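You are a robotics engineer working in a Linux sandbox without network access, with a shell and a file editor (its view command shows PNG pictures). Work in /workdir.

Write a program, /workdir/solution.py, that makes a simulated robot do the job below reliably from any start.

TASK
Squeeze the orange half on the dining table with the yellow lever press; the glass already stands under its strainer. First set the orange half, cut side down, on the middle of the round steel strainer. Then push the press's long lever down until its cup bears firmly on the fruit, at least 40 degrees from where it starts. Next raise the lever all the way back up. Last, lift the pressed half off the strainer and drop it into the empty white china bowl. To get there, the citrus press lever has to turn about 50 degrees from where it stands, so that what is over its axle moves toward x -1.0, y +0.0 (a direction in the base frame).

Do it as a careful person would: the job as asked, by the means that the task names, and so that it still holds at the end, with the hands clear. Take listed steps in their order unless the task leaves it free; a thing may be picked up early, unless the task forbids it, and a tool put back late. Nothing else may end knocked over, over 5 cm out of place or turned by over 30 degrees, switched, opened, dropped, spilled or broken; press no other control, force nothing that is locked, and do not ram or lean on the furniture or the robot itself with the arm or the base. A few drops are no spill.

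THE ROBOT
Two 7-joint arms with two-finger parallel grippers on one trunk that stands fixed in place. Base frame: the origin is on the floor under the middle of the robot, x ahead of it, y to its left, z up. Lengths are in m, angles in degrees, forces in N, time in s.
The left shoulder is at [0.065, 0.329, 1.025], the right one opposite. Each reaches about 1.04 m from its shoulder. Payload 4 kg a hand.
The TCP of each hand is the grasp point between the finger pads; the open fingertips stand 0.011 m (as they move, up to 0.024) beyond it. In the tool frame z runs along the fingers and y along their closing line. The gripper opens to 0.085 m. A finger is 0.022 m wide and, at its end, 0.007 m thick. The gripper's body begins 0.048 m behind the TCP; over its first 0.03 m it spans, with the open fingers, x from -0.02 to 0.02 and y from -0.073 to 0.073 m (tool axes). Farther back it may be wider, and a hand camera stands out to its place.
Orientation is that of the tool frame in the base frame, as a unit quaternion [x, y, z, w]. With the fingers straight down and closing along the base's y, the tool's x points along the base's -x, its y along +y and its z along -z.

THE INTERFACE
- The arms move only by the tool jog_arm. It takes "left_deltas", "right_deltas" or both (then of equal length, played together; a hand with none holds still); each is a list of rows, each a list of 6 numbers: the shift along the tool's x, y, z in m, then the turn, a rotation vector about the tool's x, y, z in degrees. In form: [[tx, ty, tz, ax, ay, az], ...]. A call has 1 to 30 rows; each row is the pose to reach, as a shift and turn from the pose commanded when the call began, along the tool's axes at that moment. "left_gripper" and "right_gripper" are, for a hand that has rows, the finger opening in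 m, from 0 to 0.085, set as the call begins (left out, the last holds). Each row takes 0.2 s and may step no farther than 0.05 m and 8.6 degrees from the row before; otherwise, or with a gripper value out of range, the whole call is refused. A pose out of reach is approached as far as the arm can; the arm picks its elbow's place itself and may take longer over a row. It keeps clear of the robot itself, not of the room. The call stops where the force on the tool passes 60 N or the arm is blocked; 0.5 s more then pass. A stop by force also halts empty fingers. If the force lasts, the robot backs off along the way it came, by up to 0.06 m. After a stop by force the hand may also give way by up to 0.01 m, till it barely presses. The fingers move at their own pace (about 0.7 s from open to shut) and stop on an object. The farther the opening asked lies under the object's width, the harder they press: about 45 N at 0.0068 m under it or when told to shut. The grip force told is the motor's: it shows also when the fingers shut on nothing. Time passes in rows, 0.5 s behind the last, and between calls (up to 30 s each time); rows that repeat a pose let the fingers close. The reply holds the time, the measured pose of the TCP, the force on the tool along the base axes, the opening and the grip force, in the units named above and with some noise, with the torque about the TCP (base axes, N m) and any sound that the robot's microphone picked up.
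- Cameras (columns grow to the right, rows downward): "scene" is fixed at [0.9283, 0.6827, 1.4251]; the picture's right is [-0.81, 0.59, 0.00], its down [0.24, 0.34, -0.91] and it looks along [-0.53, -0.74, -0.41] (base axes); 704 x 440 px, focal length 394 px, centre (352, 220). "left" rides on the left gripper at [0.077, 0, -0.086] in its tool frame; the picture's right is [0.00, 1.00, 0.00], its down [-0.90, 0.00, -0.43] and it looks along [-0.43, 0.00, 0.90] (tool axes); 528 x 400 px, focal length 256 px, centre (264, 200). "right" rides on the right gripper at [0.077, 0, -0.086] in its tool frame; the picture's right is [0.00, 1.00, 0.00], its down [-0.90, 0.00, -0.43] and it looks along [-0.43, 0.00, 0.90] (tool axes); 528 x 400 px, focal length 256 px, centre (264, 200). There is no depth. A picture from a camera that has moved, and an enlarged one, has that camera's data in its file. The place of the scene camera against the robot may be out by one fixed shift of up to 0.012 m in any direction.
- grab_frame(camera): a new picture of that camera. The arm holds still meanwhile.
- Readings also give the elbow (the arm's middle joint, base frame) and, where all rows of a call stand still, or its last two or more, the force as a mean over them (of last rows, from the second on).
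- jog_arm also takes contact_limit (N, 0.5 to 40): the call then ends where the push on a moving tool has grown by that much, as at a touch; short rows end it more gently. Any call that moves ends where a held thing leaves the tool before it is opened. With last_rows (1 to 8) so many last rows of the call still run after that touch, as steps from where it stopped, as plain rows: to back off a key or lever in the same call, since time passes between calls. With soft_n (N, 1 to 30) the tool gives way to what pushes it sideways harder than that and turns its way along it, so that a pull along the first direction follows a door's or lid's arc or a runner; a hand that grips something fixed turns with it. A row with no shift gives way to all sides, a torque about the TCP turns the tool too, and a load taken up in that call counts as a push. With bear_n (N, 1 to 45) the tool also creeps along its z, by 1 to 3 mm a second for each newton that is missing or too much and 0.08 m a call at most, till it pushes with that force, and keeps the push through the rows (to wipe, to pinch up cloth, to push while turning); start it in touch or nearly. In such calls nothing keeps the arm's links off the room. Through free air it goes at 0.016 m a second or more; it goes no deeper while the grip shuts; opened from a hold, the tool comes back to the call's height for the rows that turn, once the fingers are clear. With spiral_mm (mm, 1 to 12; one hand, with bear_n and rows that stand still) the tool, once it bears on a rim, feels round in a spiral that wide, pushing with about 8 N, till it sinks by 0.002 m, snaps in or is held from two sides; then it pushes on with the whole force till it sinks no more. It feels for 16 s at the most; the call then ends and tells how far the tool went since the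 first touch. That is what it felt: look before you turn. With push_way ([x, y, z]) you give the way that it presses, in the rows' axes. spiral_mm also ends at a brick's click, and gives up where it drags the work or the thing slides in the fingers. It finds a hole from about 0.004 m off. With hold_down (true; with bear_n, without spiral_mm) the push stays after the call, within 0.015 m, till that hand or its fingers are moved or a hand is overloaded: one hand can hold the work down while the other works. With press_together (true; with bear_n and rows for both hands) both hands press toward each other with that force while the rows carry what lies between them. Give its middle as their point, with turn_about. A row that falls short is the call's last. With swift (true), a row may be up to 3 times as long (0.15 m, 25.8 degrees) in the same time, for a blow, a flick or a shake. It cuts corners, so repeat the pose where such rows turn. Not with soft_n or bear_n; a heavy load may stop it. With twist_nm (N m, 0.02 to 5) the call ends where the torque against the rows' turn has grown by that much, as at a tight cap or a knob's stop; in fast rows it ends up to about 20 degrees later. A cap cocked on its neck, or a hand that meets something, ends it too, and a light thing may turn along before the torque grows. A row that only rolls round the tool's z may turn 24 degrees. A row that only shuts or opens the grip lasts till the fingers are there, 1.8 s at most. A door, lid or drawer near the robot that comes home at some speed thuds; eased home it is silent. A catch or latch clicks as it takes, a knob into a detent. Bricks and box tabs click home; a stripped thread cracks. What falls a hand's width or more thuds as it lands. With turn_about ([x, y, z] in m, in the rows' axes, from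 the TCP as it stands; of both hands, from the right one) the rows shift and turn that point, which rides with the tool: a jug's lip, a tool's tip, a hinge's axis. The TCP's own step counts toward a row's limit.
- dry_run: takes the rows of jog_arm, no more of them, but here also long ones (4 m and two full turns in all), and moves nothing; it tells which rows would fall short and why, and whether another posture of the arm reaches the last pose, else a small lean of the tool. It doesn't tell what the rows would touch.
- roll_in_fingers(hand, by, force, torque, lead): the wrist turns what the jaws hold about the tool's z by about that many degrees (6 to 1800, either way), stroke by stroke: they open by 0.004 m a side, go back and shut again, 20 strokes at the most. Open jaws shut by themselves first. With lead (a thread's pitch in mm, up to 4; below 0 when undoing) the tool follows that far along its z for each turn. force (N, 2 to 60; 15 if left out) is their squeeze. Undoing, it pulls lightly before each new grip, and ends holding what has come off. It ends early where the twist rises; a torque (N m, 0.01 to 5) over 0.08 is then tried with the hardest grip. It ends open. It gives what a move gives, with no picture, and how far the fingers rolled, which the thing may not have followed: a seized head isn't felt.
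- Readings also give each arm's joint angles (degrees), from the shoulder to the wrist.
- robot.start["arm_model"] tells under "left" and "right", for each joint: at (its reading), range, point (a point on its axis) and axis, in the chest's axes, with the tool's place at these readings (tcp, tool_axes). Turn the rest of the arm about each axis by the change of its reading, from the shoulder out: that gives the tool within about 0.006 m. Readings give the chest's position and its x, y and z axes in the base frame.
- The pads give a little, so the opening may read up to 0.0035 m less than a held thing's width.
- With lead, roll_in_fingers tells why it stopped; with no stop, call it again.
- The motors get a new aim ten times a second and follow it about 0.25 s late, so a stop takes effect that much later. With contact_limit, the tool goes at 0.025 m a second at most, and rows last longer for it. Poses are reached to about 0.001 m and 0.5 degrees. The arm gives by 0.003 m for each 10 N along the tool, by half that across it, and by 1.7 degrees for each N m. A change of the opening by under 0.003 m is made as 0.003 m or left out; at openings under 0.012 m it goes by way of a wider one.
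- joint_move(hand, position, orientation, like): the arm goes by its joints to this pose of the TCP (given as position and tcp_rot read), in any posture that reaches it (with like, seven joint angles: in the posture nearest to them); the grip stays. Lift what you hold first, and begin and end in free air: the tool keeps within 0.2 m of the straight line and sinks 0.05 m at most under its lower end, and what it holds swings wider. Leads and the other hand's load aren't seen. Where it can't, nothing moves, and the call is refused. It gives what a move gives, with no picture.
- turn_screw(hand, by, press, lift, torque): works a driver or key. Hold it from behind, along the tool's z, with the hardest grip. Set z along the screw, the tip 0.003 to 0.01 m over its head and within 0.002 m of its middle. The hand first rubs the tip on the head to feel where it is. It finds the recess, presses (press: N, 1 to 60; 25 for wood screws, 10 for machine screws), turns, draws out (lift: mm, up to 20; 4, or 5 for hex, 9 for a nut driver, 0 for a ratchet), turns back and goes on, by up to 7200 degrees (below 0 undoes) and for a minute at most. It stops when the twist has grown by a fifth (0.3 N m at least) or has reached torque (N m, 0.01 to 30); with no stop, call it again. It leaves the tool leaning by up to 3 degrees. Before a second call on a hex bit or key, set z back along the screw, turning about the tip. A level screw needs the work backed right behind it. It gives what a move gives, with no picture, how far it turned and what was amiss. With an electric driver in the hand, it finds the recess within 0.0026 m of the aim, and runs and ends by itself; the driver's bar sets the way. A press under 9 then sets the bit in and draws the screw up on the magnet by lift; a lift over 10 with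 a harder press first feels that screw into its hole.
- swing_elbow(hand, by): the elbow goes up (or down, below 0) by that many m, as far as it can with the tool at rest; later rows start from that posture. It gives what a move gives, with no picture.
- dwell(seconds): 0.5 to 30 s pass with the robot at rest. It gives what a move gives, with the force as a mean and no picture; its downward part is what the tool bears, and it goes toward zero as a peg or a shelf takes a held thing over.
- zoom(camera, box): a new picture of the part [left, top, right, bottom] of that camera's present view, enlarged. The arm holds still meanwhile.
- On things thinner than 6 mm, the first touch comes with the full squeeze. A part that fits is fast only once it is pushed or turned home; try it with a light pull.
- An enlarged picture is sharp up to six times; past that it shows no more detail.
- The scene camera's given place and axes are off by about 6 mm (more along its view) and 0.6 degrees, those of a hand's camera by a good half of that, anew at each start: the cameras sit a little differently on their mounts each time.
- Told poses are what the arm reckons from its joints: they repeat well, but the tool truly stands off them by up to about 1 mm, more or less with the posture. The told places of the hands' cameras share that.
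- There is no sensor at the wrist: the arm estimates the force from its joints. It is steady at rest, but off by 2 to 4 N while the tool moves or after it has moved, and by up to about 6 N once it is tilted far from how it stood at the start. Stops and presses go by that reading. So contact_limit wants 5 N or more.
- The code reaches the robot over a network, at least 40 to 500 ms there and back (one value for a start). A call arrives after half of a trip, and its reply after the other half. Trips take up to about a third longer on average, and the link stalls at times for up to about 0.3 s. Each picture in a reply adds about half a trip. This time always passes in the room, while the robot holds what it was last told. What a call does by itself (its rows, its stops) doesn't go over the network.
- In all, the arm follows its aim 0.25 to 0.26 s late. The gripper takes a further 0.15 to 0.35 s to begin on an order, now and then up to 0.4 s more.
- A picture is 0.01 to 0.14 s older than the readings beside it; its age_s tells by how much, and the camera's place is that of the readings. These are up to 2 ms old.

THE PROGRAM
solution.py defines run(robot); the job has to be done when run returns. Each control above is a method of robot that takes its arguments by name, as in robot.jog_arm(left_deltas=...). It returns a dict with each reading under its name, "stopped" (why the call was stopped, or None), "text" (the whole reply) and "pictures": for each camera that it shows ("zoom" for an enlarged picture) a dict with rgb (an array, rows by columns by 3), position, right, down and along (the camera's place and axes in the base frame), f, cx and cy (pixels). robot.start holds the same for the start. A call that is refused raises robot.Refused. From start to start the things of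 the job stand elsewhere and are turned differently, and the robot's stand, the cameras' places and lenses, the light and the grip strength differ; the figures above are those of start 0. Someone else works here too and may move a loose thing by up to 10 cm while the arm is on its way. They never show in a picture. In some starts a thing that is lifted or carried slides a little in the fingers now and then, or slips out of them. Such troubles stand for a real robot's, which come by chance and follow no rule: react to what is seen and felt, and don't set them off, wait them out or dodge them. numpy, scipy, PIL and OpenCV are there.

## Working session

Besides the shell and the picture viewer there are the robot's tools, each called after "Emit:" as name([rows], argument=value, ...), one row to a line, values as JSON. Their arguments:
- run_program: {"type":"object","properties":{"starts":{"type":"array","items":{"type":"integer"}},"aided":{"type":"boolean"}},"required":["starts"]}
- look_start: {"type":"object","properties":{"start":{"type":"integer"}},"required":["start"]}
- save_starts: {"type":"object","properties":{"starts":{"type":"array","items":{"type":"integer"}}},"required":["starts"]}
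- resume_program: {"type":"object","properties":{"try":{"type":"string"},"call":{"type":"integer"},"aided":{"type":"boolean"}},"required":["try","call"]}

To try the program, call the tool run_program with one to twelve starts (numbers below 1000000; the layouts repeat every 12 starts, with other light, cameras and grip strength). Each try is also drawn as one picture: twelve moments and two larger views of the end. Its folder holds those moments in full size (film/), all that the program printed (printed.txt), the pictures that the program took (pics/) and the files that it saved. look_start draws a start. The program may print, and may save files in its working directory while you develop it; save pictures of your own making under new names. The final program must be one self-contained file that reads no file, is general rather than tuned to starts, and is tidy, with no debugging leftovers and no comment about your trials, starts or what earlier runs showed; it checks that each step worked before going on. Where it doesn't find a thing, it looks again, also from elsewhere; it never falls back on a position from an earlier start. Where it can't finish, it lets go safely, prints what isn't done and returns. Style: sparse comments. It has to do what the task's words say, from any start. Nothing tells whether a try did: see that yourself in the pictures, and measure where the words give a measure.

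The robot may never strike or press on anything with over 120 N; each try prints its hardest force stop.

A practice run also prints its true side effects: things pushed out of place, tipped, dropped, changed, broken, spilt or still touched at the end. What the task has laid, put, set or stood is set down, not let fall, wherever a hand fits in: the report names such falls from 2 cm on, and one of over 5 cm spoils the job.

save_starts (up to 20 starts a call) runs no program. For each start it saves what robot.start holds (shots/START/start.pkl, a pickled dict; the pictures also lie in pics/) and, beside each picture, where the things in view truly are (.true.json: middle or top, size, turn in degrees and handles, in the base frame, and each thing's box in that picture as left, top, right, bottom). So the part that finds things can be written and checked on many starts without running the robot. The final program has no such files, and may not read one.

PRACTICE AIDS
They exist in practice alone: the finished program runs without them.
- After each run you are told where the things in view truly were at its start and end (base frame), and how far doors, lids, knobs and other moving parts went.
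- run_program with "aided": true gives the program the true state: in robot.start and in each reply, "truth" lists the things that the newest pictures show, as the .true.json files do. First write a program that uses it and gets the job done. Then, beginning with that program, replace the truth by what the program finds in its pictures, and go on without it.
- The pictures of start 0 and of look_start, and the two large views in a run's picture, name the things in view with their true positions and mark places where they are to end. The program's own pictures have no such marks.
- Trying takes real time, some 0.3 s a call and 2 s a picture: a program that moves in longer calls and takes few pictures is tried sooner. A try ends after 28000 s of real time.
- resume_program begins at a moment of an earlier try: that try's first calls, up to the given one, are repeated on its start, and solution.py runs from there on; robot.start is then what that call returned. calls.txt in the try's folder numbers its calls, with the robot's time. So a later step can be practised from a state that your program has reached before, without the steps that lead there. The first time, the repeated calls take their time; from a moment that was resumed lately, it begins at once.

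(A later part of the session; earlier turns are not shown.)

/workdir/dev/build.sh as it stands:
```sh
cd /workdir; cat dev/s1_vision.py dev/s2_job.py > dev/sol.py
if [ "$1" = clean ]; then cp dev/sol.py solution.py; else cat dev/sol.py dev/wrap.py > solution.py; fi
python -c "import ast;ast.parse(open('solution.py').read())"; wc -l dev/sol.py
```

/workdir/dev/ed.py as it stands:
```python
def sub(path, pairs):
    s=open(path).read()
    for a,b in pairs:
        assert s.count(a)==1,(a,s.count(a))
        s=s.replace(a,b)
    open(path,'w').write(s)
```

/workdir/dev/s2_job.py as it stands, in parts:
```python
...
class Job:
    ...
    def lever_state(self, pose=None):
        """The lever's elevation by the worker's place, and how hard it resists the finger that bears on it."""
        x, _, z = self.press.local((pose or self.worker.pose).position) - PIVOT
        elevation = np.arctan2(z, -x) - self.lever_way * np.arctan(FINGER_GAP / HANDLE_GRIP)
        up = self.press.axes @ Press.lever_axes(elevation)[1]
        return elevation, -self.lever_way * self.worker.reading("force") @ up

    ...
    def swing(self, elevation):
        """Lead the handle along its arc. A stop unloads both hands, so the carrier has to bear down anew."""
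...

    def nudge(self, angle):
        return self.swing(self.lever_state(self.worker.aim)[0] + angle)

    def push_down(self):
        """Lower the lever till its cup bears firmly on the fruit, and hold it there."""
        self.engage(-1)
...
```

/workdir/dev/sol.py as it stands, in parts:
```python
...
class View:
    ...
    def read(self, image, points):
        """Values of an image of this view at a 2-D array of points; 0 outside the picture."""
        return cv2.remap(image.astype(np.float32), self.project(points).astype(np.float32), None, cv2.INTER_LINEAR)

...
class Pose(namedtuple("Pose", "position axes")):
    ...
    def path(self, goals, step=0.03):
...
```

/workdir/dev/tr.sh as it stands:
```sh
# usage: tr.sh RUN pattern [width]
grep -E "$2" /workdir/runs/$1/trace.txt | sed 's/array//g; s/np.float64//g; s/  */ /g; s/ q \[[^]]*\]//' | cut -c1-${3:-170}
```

```bash
cd /workdir && cat dev/story.py; sh dev/tr.sh 036_start33 "." 235 | sed -n '/steady_press/,/^87 /p' | head -120
```

```text
import sys,re
for run in sys.argv[1:]:
    out=[]; last=None
    for l in open(f'/workdir/runs/{run}/trace.txt'):
        l=re.sub(r'array|np.float64','',l); l=re.sub(r'\s+',' ',l).strip()
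        m=re.match(r"(find_fruit|find_in_bowl) \(\(\[(.*?)\]\), ([\d.]+), 'err', (.*)\) [\d.]+s",l)
        if m:
            p=[float(x) for x in m[2].split(',')]; e=re.findall(r'-?[\d.]+',m[4])
            out.append('see(%.3f %.3f %.3f t%.0f%s)'%(*p,float(m[3]),(' e%.0f t%s'%(max(abs(float(x)) for x in e[:3]),e[3]) if e else ''))); continue
        if l.startswith('find_fruit None'): out.append('none'); continue
        if l.startswith('SCRAMBLE'): out.append('DROP'+l[9]); continue
        if ' dry ' in l: out.append('short'); continue
        m=re.match(r"(\d+) ([\d.]+) ([lr]) (\S+) .* w ([\d.]+) ([\d.]+) q \[.*?\](.*)",l)
        if m:
            f=m[4].split('<'); tag=f[0]
            if tag=='pinch':
                if last=='pinch': out.pop()
                out.append('pinch#%s:%.0fN'%(m[1],float(m[6])))
            elif tag!=last and tag in('set_on_plate','set_on_strainer','set_in_bowl','steady_press','release_press','let_go','find_bowl_again') and not (out and out[-1].startswith(tag)): out.append(tag+'#'+m[1])
            if 'left the tool' in m[7]: out.append('LOST#'+m[1])
            if 'passed' in m[7] or 'blocked' in m[7]: out.append('FORCE#'+m[1])
            if 'thud' in m[7]: out.append('thud')
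            last=tag
    s=' '.join(out); s=re.sub(r'(short )+','short ',s)
    print(run+':',s)
41 70.3 l travel<steady_press 7 [0.4908, -0.02, 0.9653] F [1.8, -1.7, -0.4] w 0.0811 0.0 
42 72.5 l steady_press<squeeze 4 [0.4909, -0.0202, 0.9653] F [1.7, -1.7, -0.6] w 0.0 24.3 
43 74.3 l steady_press<squeeze 6 [0.552, -0.0708, 0.8491] F [1.3, -1.9, 0.2] w 0.0 24.0 
44 76.0 l steady_press<squeeze 5 [0.5529, -0.0704, 0.8365] F [0.9, -0.9, 0.8] w 0.0 24.0 stopped in row 5 (left hand): the force on the tool changed by as much as was asked; the c 
45 77.2 l bear_down<steady_press 3 [0.5528, -0.0703, 0.8364] F [-0.5, 2.2, 12.9] w 0.0 24.3 
46 78.2 l bear_down<steady_press 2 [0.5527, -0.0703, 0.8363] F [-2.5, 4.5, 20.3] w 0.0 24.3 
47 79.0 l bear_down<steady_press 1 [0.5527, -0.0703, 0.8363] F [-4.4, 5.3, 23.8] w 0.0 19.8 
48 82.5 r travel<straddle_handle 11 [0.6206, -0.2194, 1.2812] F [-6.6, 4.0, -2.1] w 0.0851 0.1 
49 pic 18 right straddle_handle<squeeze
 fit_press ((([ 0.679, -0.118, 0.96 ]), ([-0.1, 59.5]), 'err', None, None), {'base': 0.02, 'funnel': 0.0, 'hub': 0.71, 'rim': 0.6, 'rod': 0.79, 'handle': 0.67, 'cup': 0.5}) 0.04s
50 83.9 r straddle_handle<squeeze 3 [0.6268, -0.1616, 1.2677] F [-5.4, 1.9, -2.3] w 0.0851 0.1 
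51 87.1 r straddle_handle<squeeze 13 [0.6333, -0.1135, 1.2566] F [-6.5, 2.5, -3.3] w 0.0851 0.0 
 lever 0.4 force 0.0
52 88.5 r engage<push_down 4 [0.6072, -0.1135, 1.2413] F [-4.6, 3.4, -1.7] w 0.0851 0.1 
53 93.9 r swing<push_down 24 [0.5133, -0.1135, 1.0935] F [0.7, 5.6, 15.1] w 0.0857 0.8 ('oF', [-2.8, 5.2, 22.9]) 
 lever 39.9 force 14.4
54 94.8 r swing<nudge 2 [0.511, -0.1137, 1.0797] F [-0.2, 7.1, 15.4] w 0.0857 0.9 ('oF', [-2.8, 5.2, 23.1]) 
 lever 43.1 force 14.7
55 95.8 r swing<nudge 2 [0.5083, -0.114, 1.0659] F [0.5, 5.0, 15.9] w 0.0857 0.4 ('oF', [-2.9, 5.4, 23.2]) 
 lever 46.2 force 15.6
56 96.8 r swing<nudge 2 [0.5069, -0.1138, 1.0515] F [-2.2, 5.9, 16.6] w 0.0857 0.8 ('oF', [-2.8, 5.3, 23.0]) 
 lever 49.4 force 15.9
57 97.8 r swing<nudge 2 [0.5066, -0.1137, 1.0385] F [-3.2, 5.2, 16.8] w 0.0857 0.4 ('oF', [-2.6, 5.0, 22.6]) 
 lever 52.3 force 16.2
58 98.8 r swing<nudge 2 [0.5066, -0.1136, 1.0252] F [-3.7, 5.4, 16.5] w 0.0857 1.4 ('oF', [-2.5, 5.1, 23.0]) 
 lever 55.2 force 16.1
59 99.8 r swing<nudge 2 [0.5074, -0.1138, 1.0137] F [-4.1, 6.2, 20.7] w 0.0857 0.5 ('oF', [-2.8, 5.5, 23.3]) 
 lever 57.8 force 20.5
60 100.7 r swing<nudge 2 [0.5087, -0.1138, 1.006] F [-3.8, 6.3, 29.2] w 0.0857 0.6 ('oF', [-2.2, 4.7, 22.5]) 
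 lever 59.5 force 29.2
61 101.5 r swing<nudge 1 [0.5094, -0.1137, 1.0036] F [-5.8, 5.8, 37.2] w 0.0857 0.5 ('oF', [-2.2, 4.8, 22.4]) 
 lever 60.1 force 37.2
62 102.3 r swing<nudge 1 [0.5099, -0.1137, 1.0038] F [-4.6, 7.7, 43.4] w 0.0857 0.6 ('oF', [-2.1, 4.8, 22.5]) 
 lever 60.1 force 43.4
63 105.3 r push_down<squeeze 0 [0.5098, -0.1138, 1.0038] F [-4.7, 7.8, 43.3] w 0.0857 0.8 
 lever 60.0 force 43.3
 lever 60.0 force 43.3
64 108.1 r engage<raise_lever 11 [0.5048, -0.1124, 1.0629] F [-6.6, 5.2, -4.8] w 0.0851 0.0 
65 110.9 r raise_lever<squeeze 0 [0.5048, -0.1124, 1.0629] F [-6.7, 5.9, -2.6] w 0.0851 0.0 
 lever 60.1 force 2.6
66 113.4 r swing<raise_lever 10 [0.5244, -0.1124, 1.1347] F [-10.5, 1.8, -24.0] w 0.0857 0.5 ('oF', [-3.0, 5.3, 23.4]) 
67 115.4 r raise_lever<squeeze 0 [0.5248, -0.1126, 1.1352] F [-11.3, 2.4, -23.9] w 0.0857 1.2 
 lever 43.5 force 26.1
68 118.0 r swing<raise_lever 10 [0.5635, -0.1119, 1.1996] F [-16.8, 0.8, -24.1] w 0.0857 0.2 ('oF', [-2.8, 5.2, 23.2]) 
 lever 27.0 force 29.4
69 120.5 r swing<raise_lever 10 [0.6199, -0.1116, 1.2507] F [-23.6, 0.1, -17.1] w 0.0857 0.5 ('oF', [-2.4, 5.0, 23.0]) 
 lever 10.2 force 29.1
 lever 10.2 force 29.1
70 122.5 r swing<nudge 7 [0.6624, -0.1115, 1.2739] F [-30.6, -1.9, -16.0] w 0.0857 1.0 ('oF', [-2.7, 5.2, 23.0]) 
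 lever -0.5 force 34.5
71 123.3 r swing<nudge 1 [0.6625, -0.1111, 1.2734] F [-30.1, -1.5, -17.9] w 0.0857 0.8 ('oF', [-2.6, 5.1, 22.8]) 
 lever -0.4 force 35.0
72 124.1 r swing<nudge 1 [0.6626, -0.111, 1.2731] F [-30.1, -0.4, -18.5] w 0.0857 1.0 ('oF', [-2.7, 5.2, 23.2]) 
 lever -0.4 force 35.3
73 124.9 r swing<nudge 1 [0.6626, -0.1108, 1.2728] F [-30.4, -0.3, -19.3] w 0.0857 1.1 ('oF', [-2.8, 5.3, 23.0]) 
 lever -0.4 force 36.0
74 125.7 r swing<nudge 1 [0.6624, -0.11, 1.2724] F [-28.8, 0.0, -21.0] w 0.0857 0.2 ('oF', [-2.6, 5.1, 22.7]) 
 lever -0.3 force 35.4
75 126.4 r swing<nudge 1 [0.6624, -0.1098, 1.2717] F [-27.8, 0.2, -21.3] w 0.0857 1.2 ('oF', [-2.8, 5.1, 22.8]) 
 lever -0.3 force 34.7
76 127.2 r swing<nudge 1 [0.6623, -0.1094, 1.2716] F [-28.3, 0.1, -22.8] w 0.0857 0.8 ('oF', [-2.7, 5.2, 23.2]) 
 lever -0.2 force 35.9
77 128.0 r swing<nudge 1 [0.6807, -0.1125, 1.2755] F [-28.3, -2.1, -22.2] w 0.0857 0.7 ('oF', [9.5, -0.8, 23.8]) 
 lever -4.4 force 35.1
78 129.6 r engage<release_press 5 [0.652, -0.1136, 1.2661] F [-4.5, 3.2, -4.3] w 0.0851 0.1 
79 132.4 r release_press<squeeze 7 [0.6394, -0.22, 1.2906] F [-5.8, 3.6, -4.0] w 0.0851 0.1 
80 134.4 l release_press<squeeze 7 [0.5612, -0.0727, 0.8484] F [0.2, -0.2, 0.2] w 0.0 23.9 
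81 136.2 l release_press<squeeze 6 [0.4999, -0.0236, 0.9646] F [2.0, -2.3, -0.2] w 0.0 24.2 
82 138.4 l release_press<squeeze 4 [0.5, -0.0239, 0.9645] F [1.9, -2.5, -0.1] w 0.0851 0.0 
83 141.4 r travel<release_press 12 [0.5584, -0.3555, 1.0301] F [-5.5, 4.3, -3.0] w 0.0851 0.1 
84 142.4 r travel<release_press 2 [0.5585, -0.3582, 1.0311] F [-5.6, 3.3, -2.9] w 0.0851 0.0 
85 144.4 l travel<release_press 7 [0.5608, -0.1181, 1.0387] F [0.7, -1.2, 1.1] w 0.0851 0.0 
86 pic 19 right measure_press<squeeze
87 pic 20 left measure_press<squeeze
```

```bash
cd /workdir/dev && sed -i "s/e=re.findall(r'-?\[\\\\d.\]+',m\[4\])/e=re.findall(r'-?[\\\\d.]+',m[4]); e=e if len(e)>3 else []/" story.py && python story.py 036_start53 036_start59 036_start33 && cat > t21.py <<'E'
import glob,re,os
for d in sorted(glob.glob('/workdir/runs/0[2-9]*')):
    if not os.path.exists(d+'/trace.txt') or d.split('/')[-1][:3]<'026' or d.split('/')[-1][:3] in('029','035'): continue
    L=open(d+'/trace.txt').read().split('\n'); out=[]; on=False
    for i,l in enumerate(L):
        if 'swing<raise_lever' in l: on=True; out=[]
        if 'release_press' in l and on: on=False; print(os.path.basename(d),' '.join(out[1:]))
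        m=re.match(r'\s+lever (\S+) force (\S+)',l)
        if on and m: out.append(f'{m[1]}/{float(m[2]):.0f}')
E
python t21.py
```

```text
036_start53: see(0.502 0.122 0.792 t0) pinch#13:25N set_on_strainer#18 see(0.677 -0.072 0.957 t0) steady_press#31 release_press#61 see(0.674 -0.071 0.956 t0) pinch#77:22N LOST#81 thud see(0.609 0.076 0.788 t1) pinch#91:25N set_in_bowl#97 see(0.655 0.203 0.794 t0)
036_start59: see(0.517 0.098 0.790 t0) pinch#15:19N set_on_strainer#20 see(0.681 -0.171 0.965 t0) steady_press#33 release_press#63 see(0.680 -0.170 0.963 t0) pinch#82:19N set_in_bowl#89 see(0.710 0.075 0.796 t0)
036_start33: see(0.496 0.030 0.792 t0) pinch#13:27N LOST#14 see(0.497 0.035 0.791 t0) pinch#24:27N set_on_strainer#29 see(0.680 -0.120 0.961 t0) steady_press#42 release_press#79 see(0.689 -0.120 0.959 t0) pinch#97:28N LOST#98 see(0.675 -0.123 0.959 t0) pinch#109:27N set_in_bowl#115 see(0.585 0.193 0.795 t0)
026_start24 
026_start25 
026_start26 
026_start27 
026_start28 
026_start29 
026_start30 
026_start30 
026_start31 
026_start32 
026_start33 
026_start34 
026_start35 
027_start30 10.6/28 -0.4/30 -0.4/30
028_start36 8.7/9 -0.2/14 -0.2/20 -0.2/20
028_start37 10.4/21 -0.5/24 -0.5/24
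028_start38 10.8/24 -0.0/24 -0.0/24
028_start39 9.4/13 -0.1/14 -0.1/14
028_start40 10.7/22 0.0/20 0.0/20
028_start41 10.4/23 -0.4/24 -0.4/24
028_start42 9.4/10 -0.0/10 -0.0/10
028_start43 9.8/16 -0.3/16 -0.3/16
028_start44 10.0/18 -0.1/24 -0.2/27 -0.2/27
028_start45 9.0/8 -0.3/8 -0.3/8
028_start46 10.5/17 0.1/18 0.1/18
028_start47 9.6/15 0.1/19 -0.0/24 -0.0/24
030_start11 9.9/15 0.1/18 -0.0/22 -0.1/25 -0.1/25
030_start2 10.8/20 -0.3/21 -0.3/21
030_start3 9.2/14 -0.1/17 -0.1/22 -0.1/25 -0.1/25
030_start8 9.1/15 -0.1/20 -0.3/26 -0.3/26
031_start0 9.4/11 -0.1/15 -0.1/20 -0.1/20
031_start3 9.2/14 -0.1/16 -0.1/22 -0.1/22
031_start8 9.3/16 -0.2/20 -0.4/25 -0.4/25
032_start10 10.0/15 -0.1/14 -0.1/14
032_start3 9.3/13 0.1/19 -0.0/24 -0.0/24
032_start9 10.3/19 -0.2/21 -0.2/21
033_start48 9.1/11 -0.1/16 -0.1/21 -0.1/21
033_start49 10.7/22 -0.2/24 -0.2/24
033_start50 9.6/12 -0.2/13 -0.2/13
033_start51 9.3/14 0.1/20 -0.1/27 -0.1/27
033_start52 9.1/15 -0.2/16 -0.2/16
033_start54 9.7/13 0.1/13 0.1/13
033_start55 10.2/21 -0.5/24 -0.5/24
033_start56 9.7/18 -0.2/19 -0.3/24 -0.3/24
033_start57 9.3/14 -0.4/14 -0.4/14
033_start58 10.7/25 -0.2/26 -0.2/26
033_start59 9.5/10 0.0/12 0.0/12
034_start3 9.1/14 -0.0/17 -0.1/22 -0.2/26 -0.2/26
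034_start53 10.1/22 -0.3/23 -0.3/23
034_start59 9.6/10 -0.1/13 -0.1/13
036_start33 10.2/29 -0.5/34 -0.4/35 -0.4/35 -0.4/36 -0.3/35 -0.3/35 -0.2/36 -4.4/35
036_start53 10.2/20 -0.2/21 -0.2/21
036_start59 9.6/11 -0.0/12 -0.0/12
```

```bash
cd /workdir/dev && cat > t22.py <<'E'
import glob,re,os
for d in sorted(glob.glob('/workdir/runs/0[2-9]*')):
    if not os.path.exists(d+'/trace.txt') or d.split('/')[-1][:3]<'027' or d.split('/')[-1][:3] in('029','035'): continue
    L=open(d+'/trace.txt').read().split('\n'); out=[]; on=False
    for i,l in enumerate(L):
        if 'swing<push_down' in l: on=True; out=[]
        if 'push_down<squeeze' in l and on: on=False; print(os.path.basename(d),len(out),out[0],'..',' '.join(out[-6:]))
        m=re.match(r'\s+lever (\S+) force (\S+)',l)
        if on and m: out.append(f'{m[1]}/{float(m[2]):.0f}')
E
python t22.py
```

```text
027_start30 9 39.9/16 .. 49.6/15 53.1/13 56.5/13 58.5/25 59.9/32 59.8/45
028_start36 9 41.3/6 .. 50.6/7 53.7/8 56.8/7 58.7/18 59.8/26 59.7/35
028_start37 10 40.2/20 .. 52.0/20 55.1/20 57.6/23 59.2/33 60.0/36 59.9/49
028_start38 10 40.1/20 .. 51.5/21 54.4/20 57.1/24 58.6/29 59.9/35 59.9/47
028_start39 9 41.7/8 .. 50.8/9 54.0/9 56.7/10 58.7/18 60.2/24 60.1/37
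028_start40 11 40.9/23 .. 52.9/25 55.4/25 57.6/28 58.8/35 59.9/37 59.8/48
028_start41 9 40.5/14 .. 50.0/14 53.1/15 56.1/14 58.1/25 59.8/29 59.8/42
028_start42 9 41.7/9 .. 51.0/10 54.0/9 57.0/10 59.0/22 60.1/27 60.0/37
028_start43 9 41.2/14 .. 50.7/15 53.7/14 56.8/14 58.9/24 60.2/32 60.2/43
028_start44 9 40.5/18 .. 49.8/18 53.2/18 56.2/20 58.2/29 59.9/32 59.9/45
028_start45 8 41.7/10 .. 48.1/8 51.4/6 54.9/9 57.8/10 59.9/17 60.1/40
028_start46 9 41.2/17 .. 50.6/19 53.6/16 56.8/19 58.6/27 60.0/31 60.0/46
028_start47 8 41.6/9 .. 47.9/8 51.2/9 54.4/10 57.2/13 59.0/20 59.4/35
030_start11 9 41.0/18 .. 50.4/18 53.5/19 56.4/18 58.9/26 60.5/30 60.7/47
030_start2 10 40.4/21 .. 52.1/19 55.0/21 57.6/22 59.3/31 60.0/41 59.9/45
030_start3 9 41.3/7 .. 50.7/6 54.1/4 57.5/6 59.6/16 60.2/30 60.2/36
030_start8 9 40.6/15 .. 50.5/12 53.7/12 57.0/15 59.2/25 59.9/38 59.9/43
031_start0 9 41.5/9 .. 50.9/10 54.0/9 57.0/12 59.0/20 60.0/31 60.0/37
031_start3 8 41.5/8 .. 47.6/7 51.1/5 54.7/2 57.8/9 60.0/16 60.1/35
031_start8 9 41.0/14 .. 50.3/14 53.4/13 56.6/13 58.9/26 60.0/32 59.9/42
032_start10 9 41.3/16 .. 50.5/17 53.4/17 56.6/16 58.7/26 60.1/35 60.1/42
032_start3 9 41.5/6 .. 50.9/6 54.1/7 57.0/7 59.0/16 60.1/23 60.1/34
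032_start9 11 40.0/22 .. 53.3/23 56.1/23 58.1/28 59.6/34 60.3/39 60.3/48
033_start48 8 41.9/5 .. 48.4/4 51.6/4 54.9/5 57.7/8 59.5/17 59.8/32
033_start49 9 40.5/18 .. 50.2/17 53.5/16 56.5/19 58.5/29 59.4/38 59.3/45
033_start50 9 41.1/10 .. 50.3/12 53.4/10 56.5/11 58.4/21 60.0/22 60.1/36
033_start51 9 41.2/11 .. 50.5/12 53.5/12 56.5/13 58.5/22 59.5/30 59.5/38
033_start52 9 41.1/11 .. 50.7/10 54.0/10 57.1/12 59.2/20 60.1/32 60.1/41
033_start54 10 41.9/7 .. 53.7/8 56.7/11 58.2/21 59.6/22 59.9/32 59.9/36
033_start55 9 40.4/16 .. 50.2/15 53.5/15 56.6/16 58.7/25 59.8/35 59.8/43
033_start56 9 40.5/13 .. 50.2/13 53.3/13 56.4/14 58.5/22 60.1/29 60.0/42
033_start57 9 41.0/11 .. 50.5/10 53.9/11 56.8/11 59.0/20 59.8/33 59.8/40
033_start58 9 40.5/18 .. 49.9/18 53.0/18 56.1/20 58.2/25 60.0/29 60.1/44
033_start59 9 41.9/9 .. 51.3/10 54.4/10 57.4/11 59.3/21 60.3/31 60.3/39
034_start3 9 41.2/6 .. 50.6/4 54.0/5 57.2/6 59.2/14 60.2/26 60.1/33
034_start53 9 40.7/18 .. 50.0/19 53.1/19 56.3/18 58.3/27 60.0/32 60.0/44
034_start59 9 41.9/10 .. 51.2/11 54.2/12 57.3/13 59.1/21 60.1/30 60.1/41
036_start33 10 39.9/14 .. 52.3/16 55.2/16 57.8/20 59.5/29 60.1/37 60.1/43
036_start53 10 40.8/17 .. 53.2/20 56.2/19 58.2/27 59.7/31 60.0/41 60.0/46
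036_start59 9 42.2/9 .. 51.2/11 54.3/11 57.2/11 59.1/21 60.2/28 60.2/37
```

```bash
cd /workdir/dev && python - <<'E'
from ed import sub
sub('s2_job.py',[("""    def nudge(self, angle):
        return self.swing(self.lever_state(self.worker.aim)[0] + angle)
""","""    def nudge(self, angle):
        \"\"\"Push the lever on by this angle; False where it doesn't yield.\"\"\"
        before, goal = self.lever_state()[0], self.lever_state(self.worker.aim)[0] + angle
        return self.swing(goal) and self.lever_way * (self.lever_state()[0] - before) > np.radians(0.2)
""")])
E
cd ..; sh dev/tr.sh 036_start53 "pinch|pick|fit_fruit|set_in_bowl|find_fruit|fit_press|set_on_str" 200 | head -60; echo; sh dev/tr.sh 034_start53 "pinch|pick<|fit_fruit|<set_in_bowl" 150 | tail -12;  echo; sh dev/tr.sh 036_start33 "pinch|pick<|fit_fruit" 200 | head -14
```

```text
 find_fruit (([0.502, 0.122, 0.792]), 0.2, 'err', None, 1.03) 0.26s
9 37.9 l travel<pick 13 [0.4992, 0.1225, 0.8644] F [-1.2, 0.9, 0.2] w 0.0852 0.1 
10 pic 6 left confirm_fruit<pick
 fit_fruit ((([0.501, 0.123, 0.788]), 0.1, 'err', None), ([0.9])) 0.02s
11 39.7 l pick<wrapped 2 [0.4989, 0.1225, 0.8404] F [-1.8, -0.4, 1.6] w 0.0813 0.1 
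12 42.1 l pick<wrapped 8 [0.4993, 0.1238, 0.8113] F [-1.8, -1.0, 0.0] w 0.0813 0.1 
13 44.8 l pinch<pick 4 [0.4992, 0.1238, 0.8114] F [-1.7, -0.7, 2.7] w 0.0648 25.3 
14 46.8 l pick<wrapped 6 [0.4984, 0.1229, 0.8603] F [-1.5, 0.0, -1.4] w 0.0648 25.8 
15 50.1 l travel<set_on_strainer 12 [0.5604, -0.0706, 1.0389] F [-1.9, -0.7, -1.6] w 0.0648 25.6 
16 pic 7 left measure_press<set_on_strainer
17 pic 8 right measure_press<set_on_strainer
 fit_press ((([ 0.677, -0.072, 0.956]), ([ 0.3, 59.5]), 'err', None, None), {'base': 0.76, 'funnel': 0.42, 'hub': 0.36, 'rim': 0.36, 'rod': 0.75, 'handle': 0.8, 'cup': 0.65}) 0.13s
 fit_fruit ((([ 0.563, -0.071, 1.015]), 1.7, 'err', None), ([0.8, 0.6])) 0.04s
18 53.7 l set_on_strainer<wrapped 8 [0.6396, -0.0704, 1.0156] F [-2.4, -1.2, -1.2] w 0.0648 26.1 
19 pic 9 left set_on_strainer<wrapped
20 pic 10 right set_on_strainer<wrapped
 fit_fruit ((([ 0.642, -0.071, 0.992]), 2.0, 'err', None), ([0.79, 0.65])) 0.04s
21 56.5 l set_on_strainer<wrapped 5 [0.6753, -0.071, 0.9893] F [-1.3, -0.4, -1.4] w 0.0648 25.2 
22 58.4 l lower<set_on_strainer 4 [0.6757, -0.071, 0.9814] F [-2.2, 0.4, 0.4] w 0.0648 24.9 stopped in row 4 (left hand): the force on the tool changed by as much as was asked; the c 
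23 60.6 l set_on_strainer<wrapped 4 [0.6748, -0.0712, 0.9814] F [-2.2, -0.4, -0.3] w 0.0813 0.1 
24 62.9 l set_on_strainer<wrapped 7 [0.6325, -0.0713, 1.0237] F [-0.1, -1.0, 0.0] w 0.0813 0.1 
25 64.5 l travel<set_on_strainer 4 [0.5579, -0.072, 1.0354] F [-0.6, -0.2, 0.5] w 0.0813 0.1 
 find_fruit (([ 0.677, -0.072, 0.957]), 0.1, 'err', None, 0.95) 0.33s
 fit_press ((([ 0.679, -0.069, 0.96 ]), ([ 0.2, 59.3]), 'err', None, None), {'base': 0.8, 'funnel': 0.51, 'hub': 0.52, 'rim': 0.42, 'rod': 0.82, 'handle': 0.84, 'cup': 0.7}) 0.13s
 fit_press ((([ 0.679, -0.07 , 0.96 ]), ([-0. , 59.4]), 'err', None, None), {'base': 0.08, 'funnel': 0.0, 'hub': 0.89, 'rim': 0.7, 'rod': 0.63, 'handle': 0.69, 'cup': 0.62}) 0.04s
 fit_press ((([ 0.68 , -0.069, 0.96 ]), ([ 0.2, 59.9]), 'err', None, None), {'base': 0.74, 'funnel': 0.36, 'hub': 0.56, 'rim': 0.38, 'rod': 0.76, 'handle': 0.8, 'cup': 0.69}) 0.13s
 find_fruit (([ 0.674, -0.071, 0.956]), 0.0, 'err', None, 0.78) 1.65s
72 152.6 l travel<pick 4 [0.63, -0.0834, 1.0226] F [-1.3, 1.6, 0.5] w 0.0852 0.1 
73 pic 20 left confirm_fruit<pick
74 pic 21 right confirm_fruit<pick
 fit_fruit ((([ 0.675, -0.073, 0.956]), 0.1, 'err', None), ([0.67, 0.94])) 0.03s
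75 154.9 l pick<wrapped 2 [0.6484, -0.0802, 1.0067] F [-1.5, 0.5, 0.1] w 0.0813 0.0 
76 157.7 l pick<wrapped 10 [0.6732, -0.0735, 0.9803] F [-2.7, -0.3, 0.1] w 0.0813 0.0 
77 160.4 l pinch<pick 4 [0.6728, -0.0737, 0.9801] F [-2.0, -0.3, -0.2] w 0.0639 21.9 
78 162.7 l pick<wrapped 7 [0.6308, -0.086, 1.0227] F [-2.3, 0.2, -1.6] w 0.0639 21.7 
79 164.3 l travel<set_in_bowl 4 [0.5609, -0.0697, 1.0385] F [-0.7, -1.6, -0.5] w 0.0639 21.1 
81 167.1 l travel<set_in_bowl 14 [0.6106, 0.0946, 0.9862] F [-0.6, -0.9, 0.6] w 0.0585 0.1 stopped in row 8 (left hand): the held thing left the tool; the commanded pose is now the thud
 find_fruit (([0.609, 0.076, 0.788]), 1.1, 'err', None, 0.86) 0.32s
87 175.2 l travel<pick 14 [0.6082, 0.0753, 0.8609] F [0.2, -1.7, 1.6] w 0.0852 0.0 
88 pic 24 left confirm_fruit<pick
 fit_fruit ((([0.61 , 0.076, 0.788]), 1.7, 'err', None), ([0.87])) 0.02s
89 177.5 l pick<wrapped 2 [0.6099, 0.0748, 0.8411] F [-1.0, 0.3, 0.4] w 0.0813 0.0 
90 179.9 l pick<wrapped 8 [0.6095, 0.0749, 0.8111] F [-1.2, 0.1, 0.6] w 0.0813 0.1 
91 182.4 l pinch<pick 4 [0.6092, 0.0747, 0.8113] F [-0.9, 0.9, 2.5] w 0.0648 25.2 
92 184.5 l pick<wrapped 6 [0.609, 0.0751, 0.8608] F [-1.8, 0.2, -2.1] w 0.0648 25.0 
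95 189.6 l travel<set_in_bowl 18 [0.6418, 0.2052, 0.9494] F [-1.6, 0.2, -1.4] w 0.0639 21.5 
96 pic 25 left set_in_bowl<wrapped
97 192.0 l set_in_bowl<wrapped 5 [0.6593, 0.205, 0.8847] F [-0.6, 0.0, -1.0] w 0.0627 17.2 
98 196.3 l lower<set_in_bowl 16 [0.66, 0.205, 0.8252] F [-0.8, -0.2, 2.6] w 0.0615 12.8 stopped in row 16 (left hand): the force on the tool changed by as much as was asked; the 
99 198.4 l set_in_bowl<wrapped 4 [0.6598, 0.2048, 0.8245] F [-0.8, 0.3, 0.3] w 0.0852 0.1 
100 200.8 l set_in_bowl<wrapped 8 [0.6603, 0.2043, 0.9494] F [-1.4, -0.8, 0.9] w 0.0852 0.1 
101 202.9 l travel<set_in_bowl 6 [0.5904, 0.204, 1.0705] F [-0.2, 0.1, -0.3] w 0.0852 0.1 

13 46.5 l pick<wrapped 6 [0.499, 0.1231, 0.8607] F [-1.5, 0.1, -1.5] w 0.0651 26.0 
 fit_fruit ((([ 0.562, -0.072, 1.012]), 5.6, 'err', None), ([0.7 , 0.56])) 0.04s
 fit_fruit ((([ 0.641, -0.071, 0.995]), 6.0, 'err', None), ([0.73, 0.62])) 0.04s
 fit_fruit ((([ 0.679, -0.072, 0.956]), 2.8, 'err', None), ([0.63, 0.62])) 0.02s
74 154.1 l pick<wrapped 2 [0.6514, -0.072, 1.006] F [-2.5, 0.1, -0.2] w 0.0813 0.0 
75 157.0 l pick<wrapped 10 [0.6768, -0.0717, 0.98] F [-2.9, -0.4, 0.7] w 0.0813 0.1 
76 159.7 l pinch<pick 4 [0.6765, -0.0719, 0.9804] F [-2.7, -0.6, 2.9] w 0.0648 25.9 
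77 161.9 l pick<wrapped 7 [0.6349, -0.0731, 1.0228] F [-1.8, 0.5, -0.6] w 0.0648 25.9 
78 163.8 l travel<set_in_bowl 5 [0.5601, -0.0698, 1.0387] F [-1.3, -0.3, -0.2] w 0.0648 25.9 
80 167.8 l travel<set_in_bowl 14 [0.6455, 0.2079, 0.9496] F [0.0, -0.5, 0.5] w 0.0648 25.2 
83 175.1 l lower<set_in_bowl 19 [0.6603, 0.2049, 0.817] F [0.3, 0.0, 1.4] w 0.0639 21.7 stopped in row 19 (left hand): the force on the tool changed b
86 186.0 l travel<set_in_bowl 6 [0.5911, 0.2052, 1.0698] F [-2.0, 0.1, -0.2] w 0.0852 0.1 

 fit_fruit ((([0.498, 0.029, 0.791]), 0.1, 'err', None), ([0.86])) 0.02s
10 31.7 l pick<wrapped 2 [0.4956, 0.0294, 0.8435] F [1.0, -1.8, 0.6] w 0.0811 0.1 
11 33.9 l pick<wrapped 8 [0.4953, 0.0287, 0.8129] F [2.2, -2.3, 0.1] w 0.0811 0.0 
12 35.9 l pinch<pick 4 [0.4955, 0.0288, 0.8133] F [0.7, -2.1, -0.5] w 0.0655 16.9 
13 37.2 l pinch<pick 4 [0.4952, 0.0288, 0.8134] F [0.0, -2.3, -0.4] w 0.0648 27.1 
14 38.9 l pick<wrapped 6 [0.4952, 0.0286, 0.8635] F [0.1, -2.3, -1.8] w 0.0557 0.1 stopped in row 6 (left hand): the held thing left the tool; the commanded pose is now the 
 fit_fruit ((([0.497, 0.035, 0.791]), 0.5, 'err', None), ([0.84])) 0.03s
21 44.2 l pick<wrapped 2 [0.495, 0.0356, 0.8429] F [2.3, -0.7, 0.4] w 0.0808 0.0 
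22 46.4 l pick<wrapped 8 [0.4952, 0.0361, 0.8123] F [2.9, 0.0, 0.0] w 0.0808 0.0 
23 48.7 l pinch<pick 4 [0.4955, 0.0364, 0.8128] F [1.9, 0.0, -0.3] w 0.0659 17.4 
24 50.1 l pinch<pick 4 [0.4954, 0.0364, 0.8128] F [1.6, -0.3, -0.6] w 0.0655 27.2 
25 51.9 l pick<wrapped 6 [0.4948, 0.0366, 0.864] F [0.6, -0.7, -0.6] w 0.0652 27.4 
 fit_fruit ((([ 0.564, -0.12 , 1.016]), 0.6, 'err', None), ([0.53, 0.51])) 0.04s
 fit_fruit ((([ 0.646, -0.118, 0.995]), 0.4, 'err', None), ([0.63, 0.55])) 0.04s
```

```bash
cd /workdir/dev && sh build.sh && awk 'length>120' sol.py; cp s1_vision.py s1_v37.py; cp s2_job.py s2_v37.py
```

```text
1155 dev/sol.py
```

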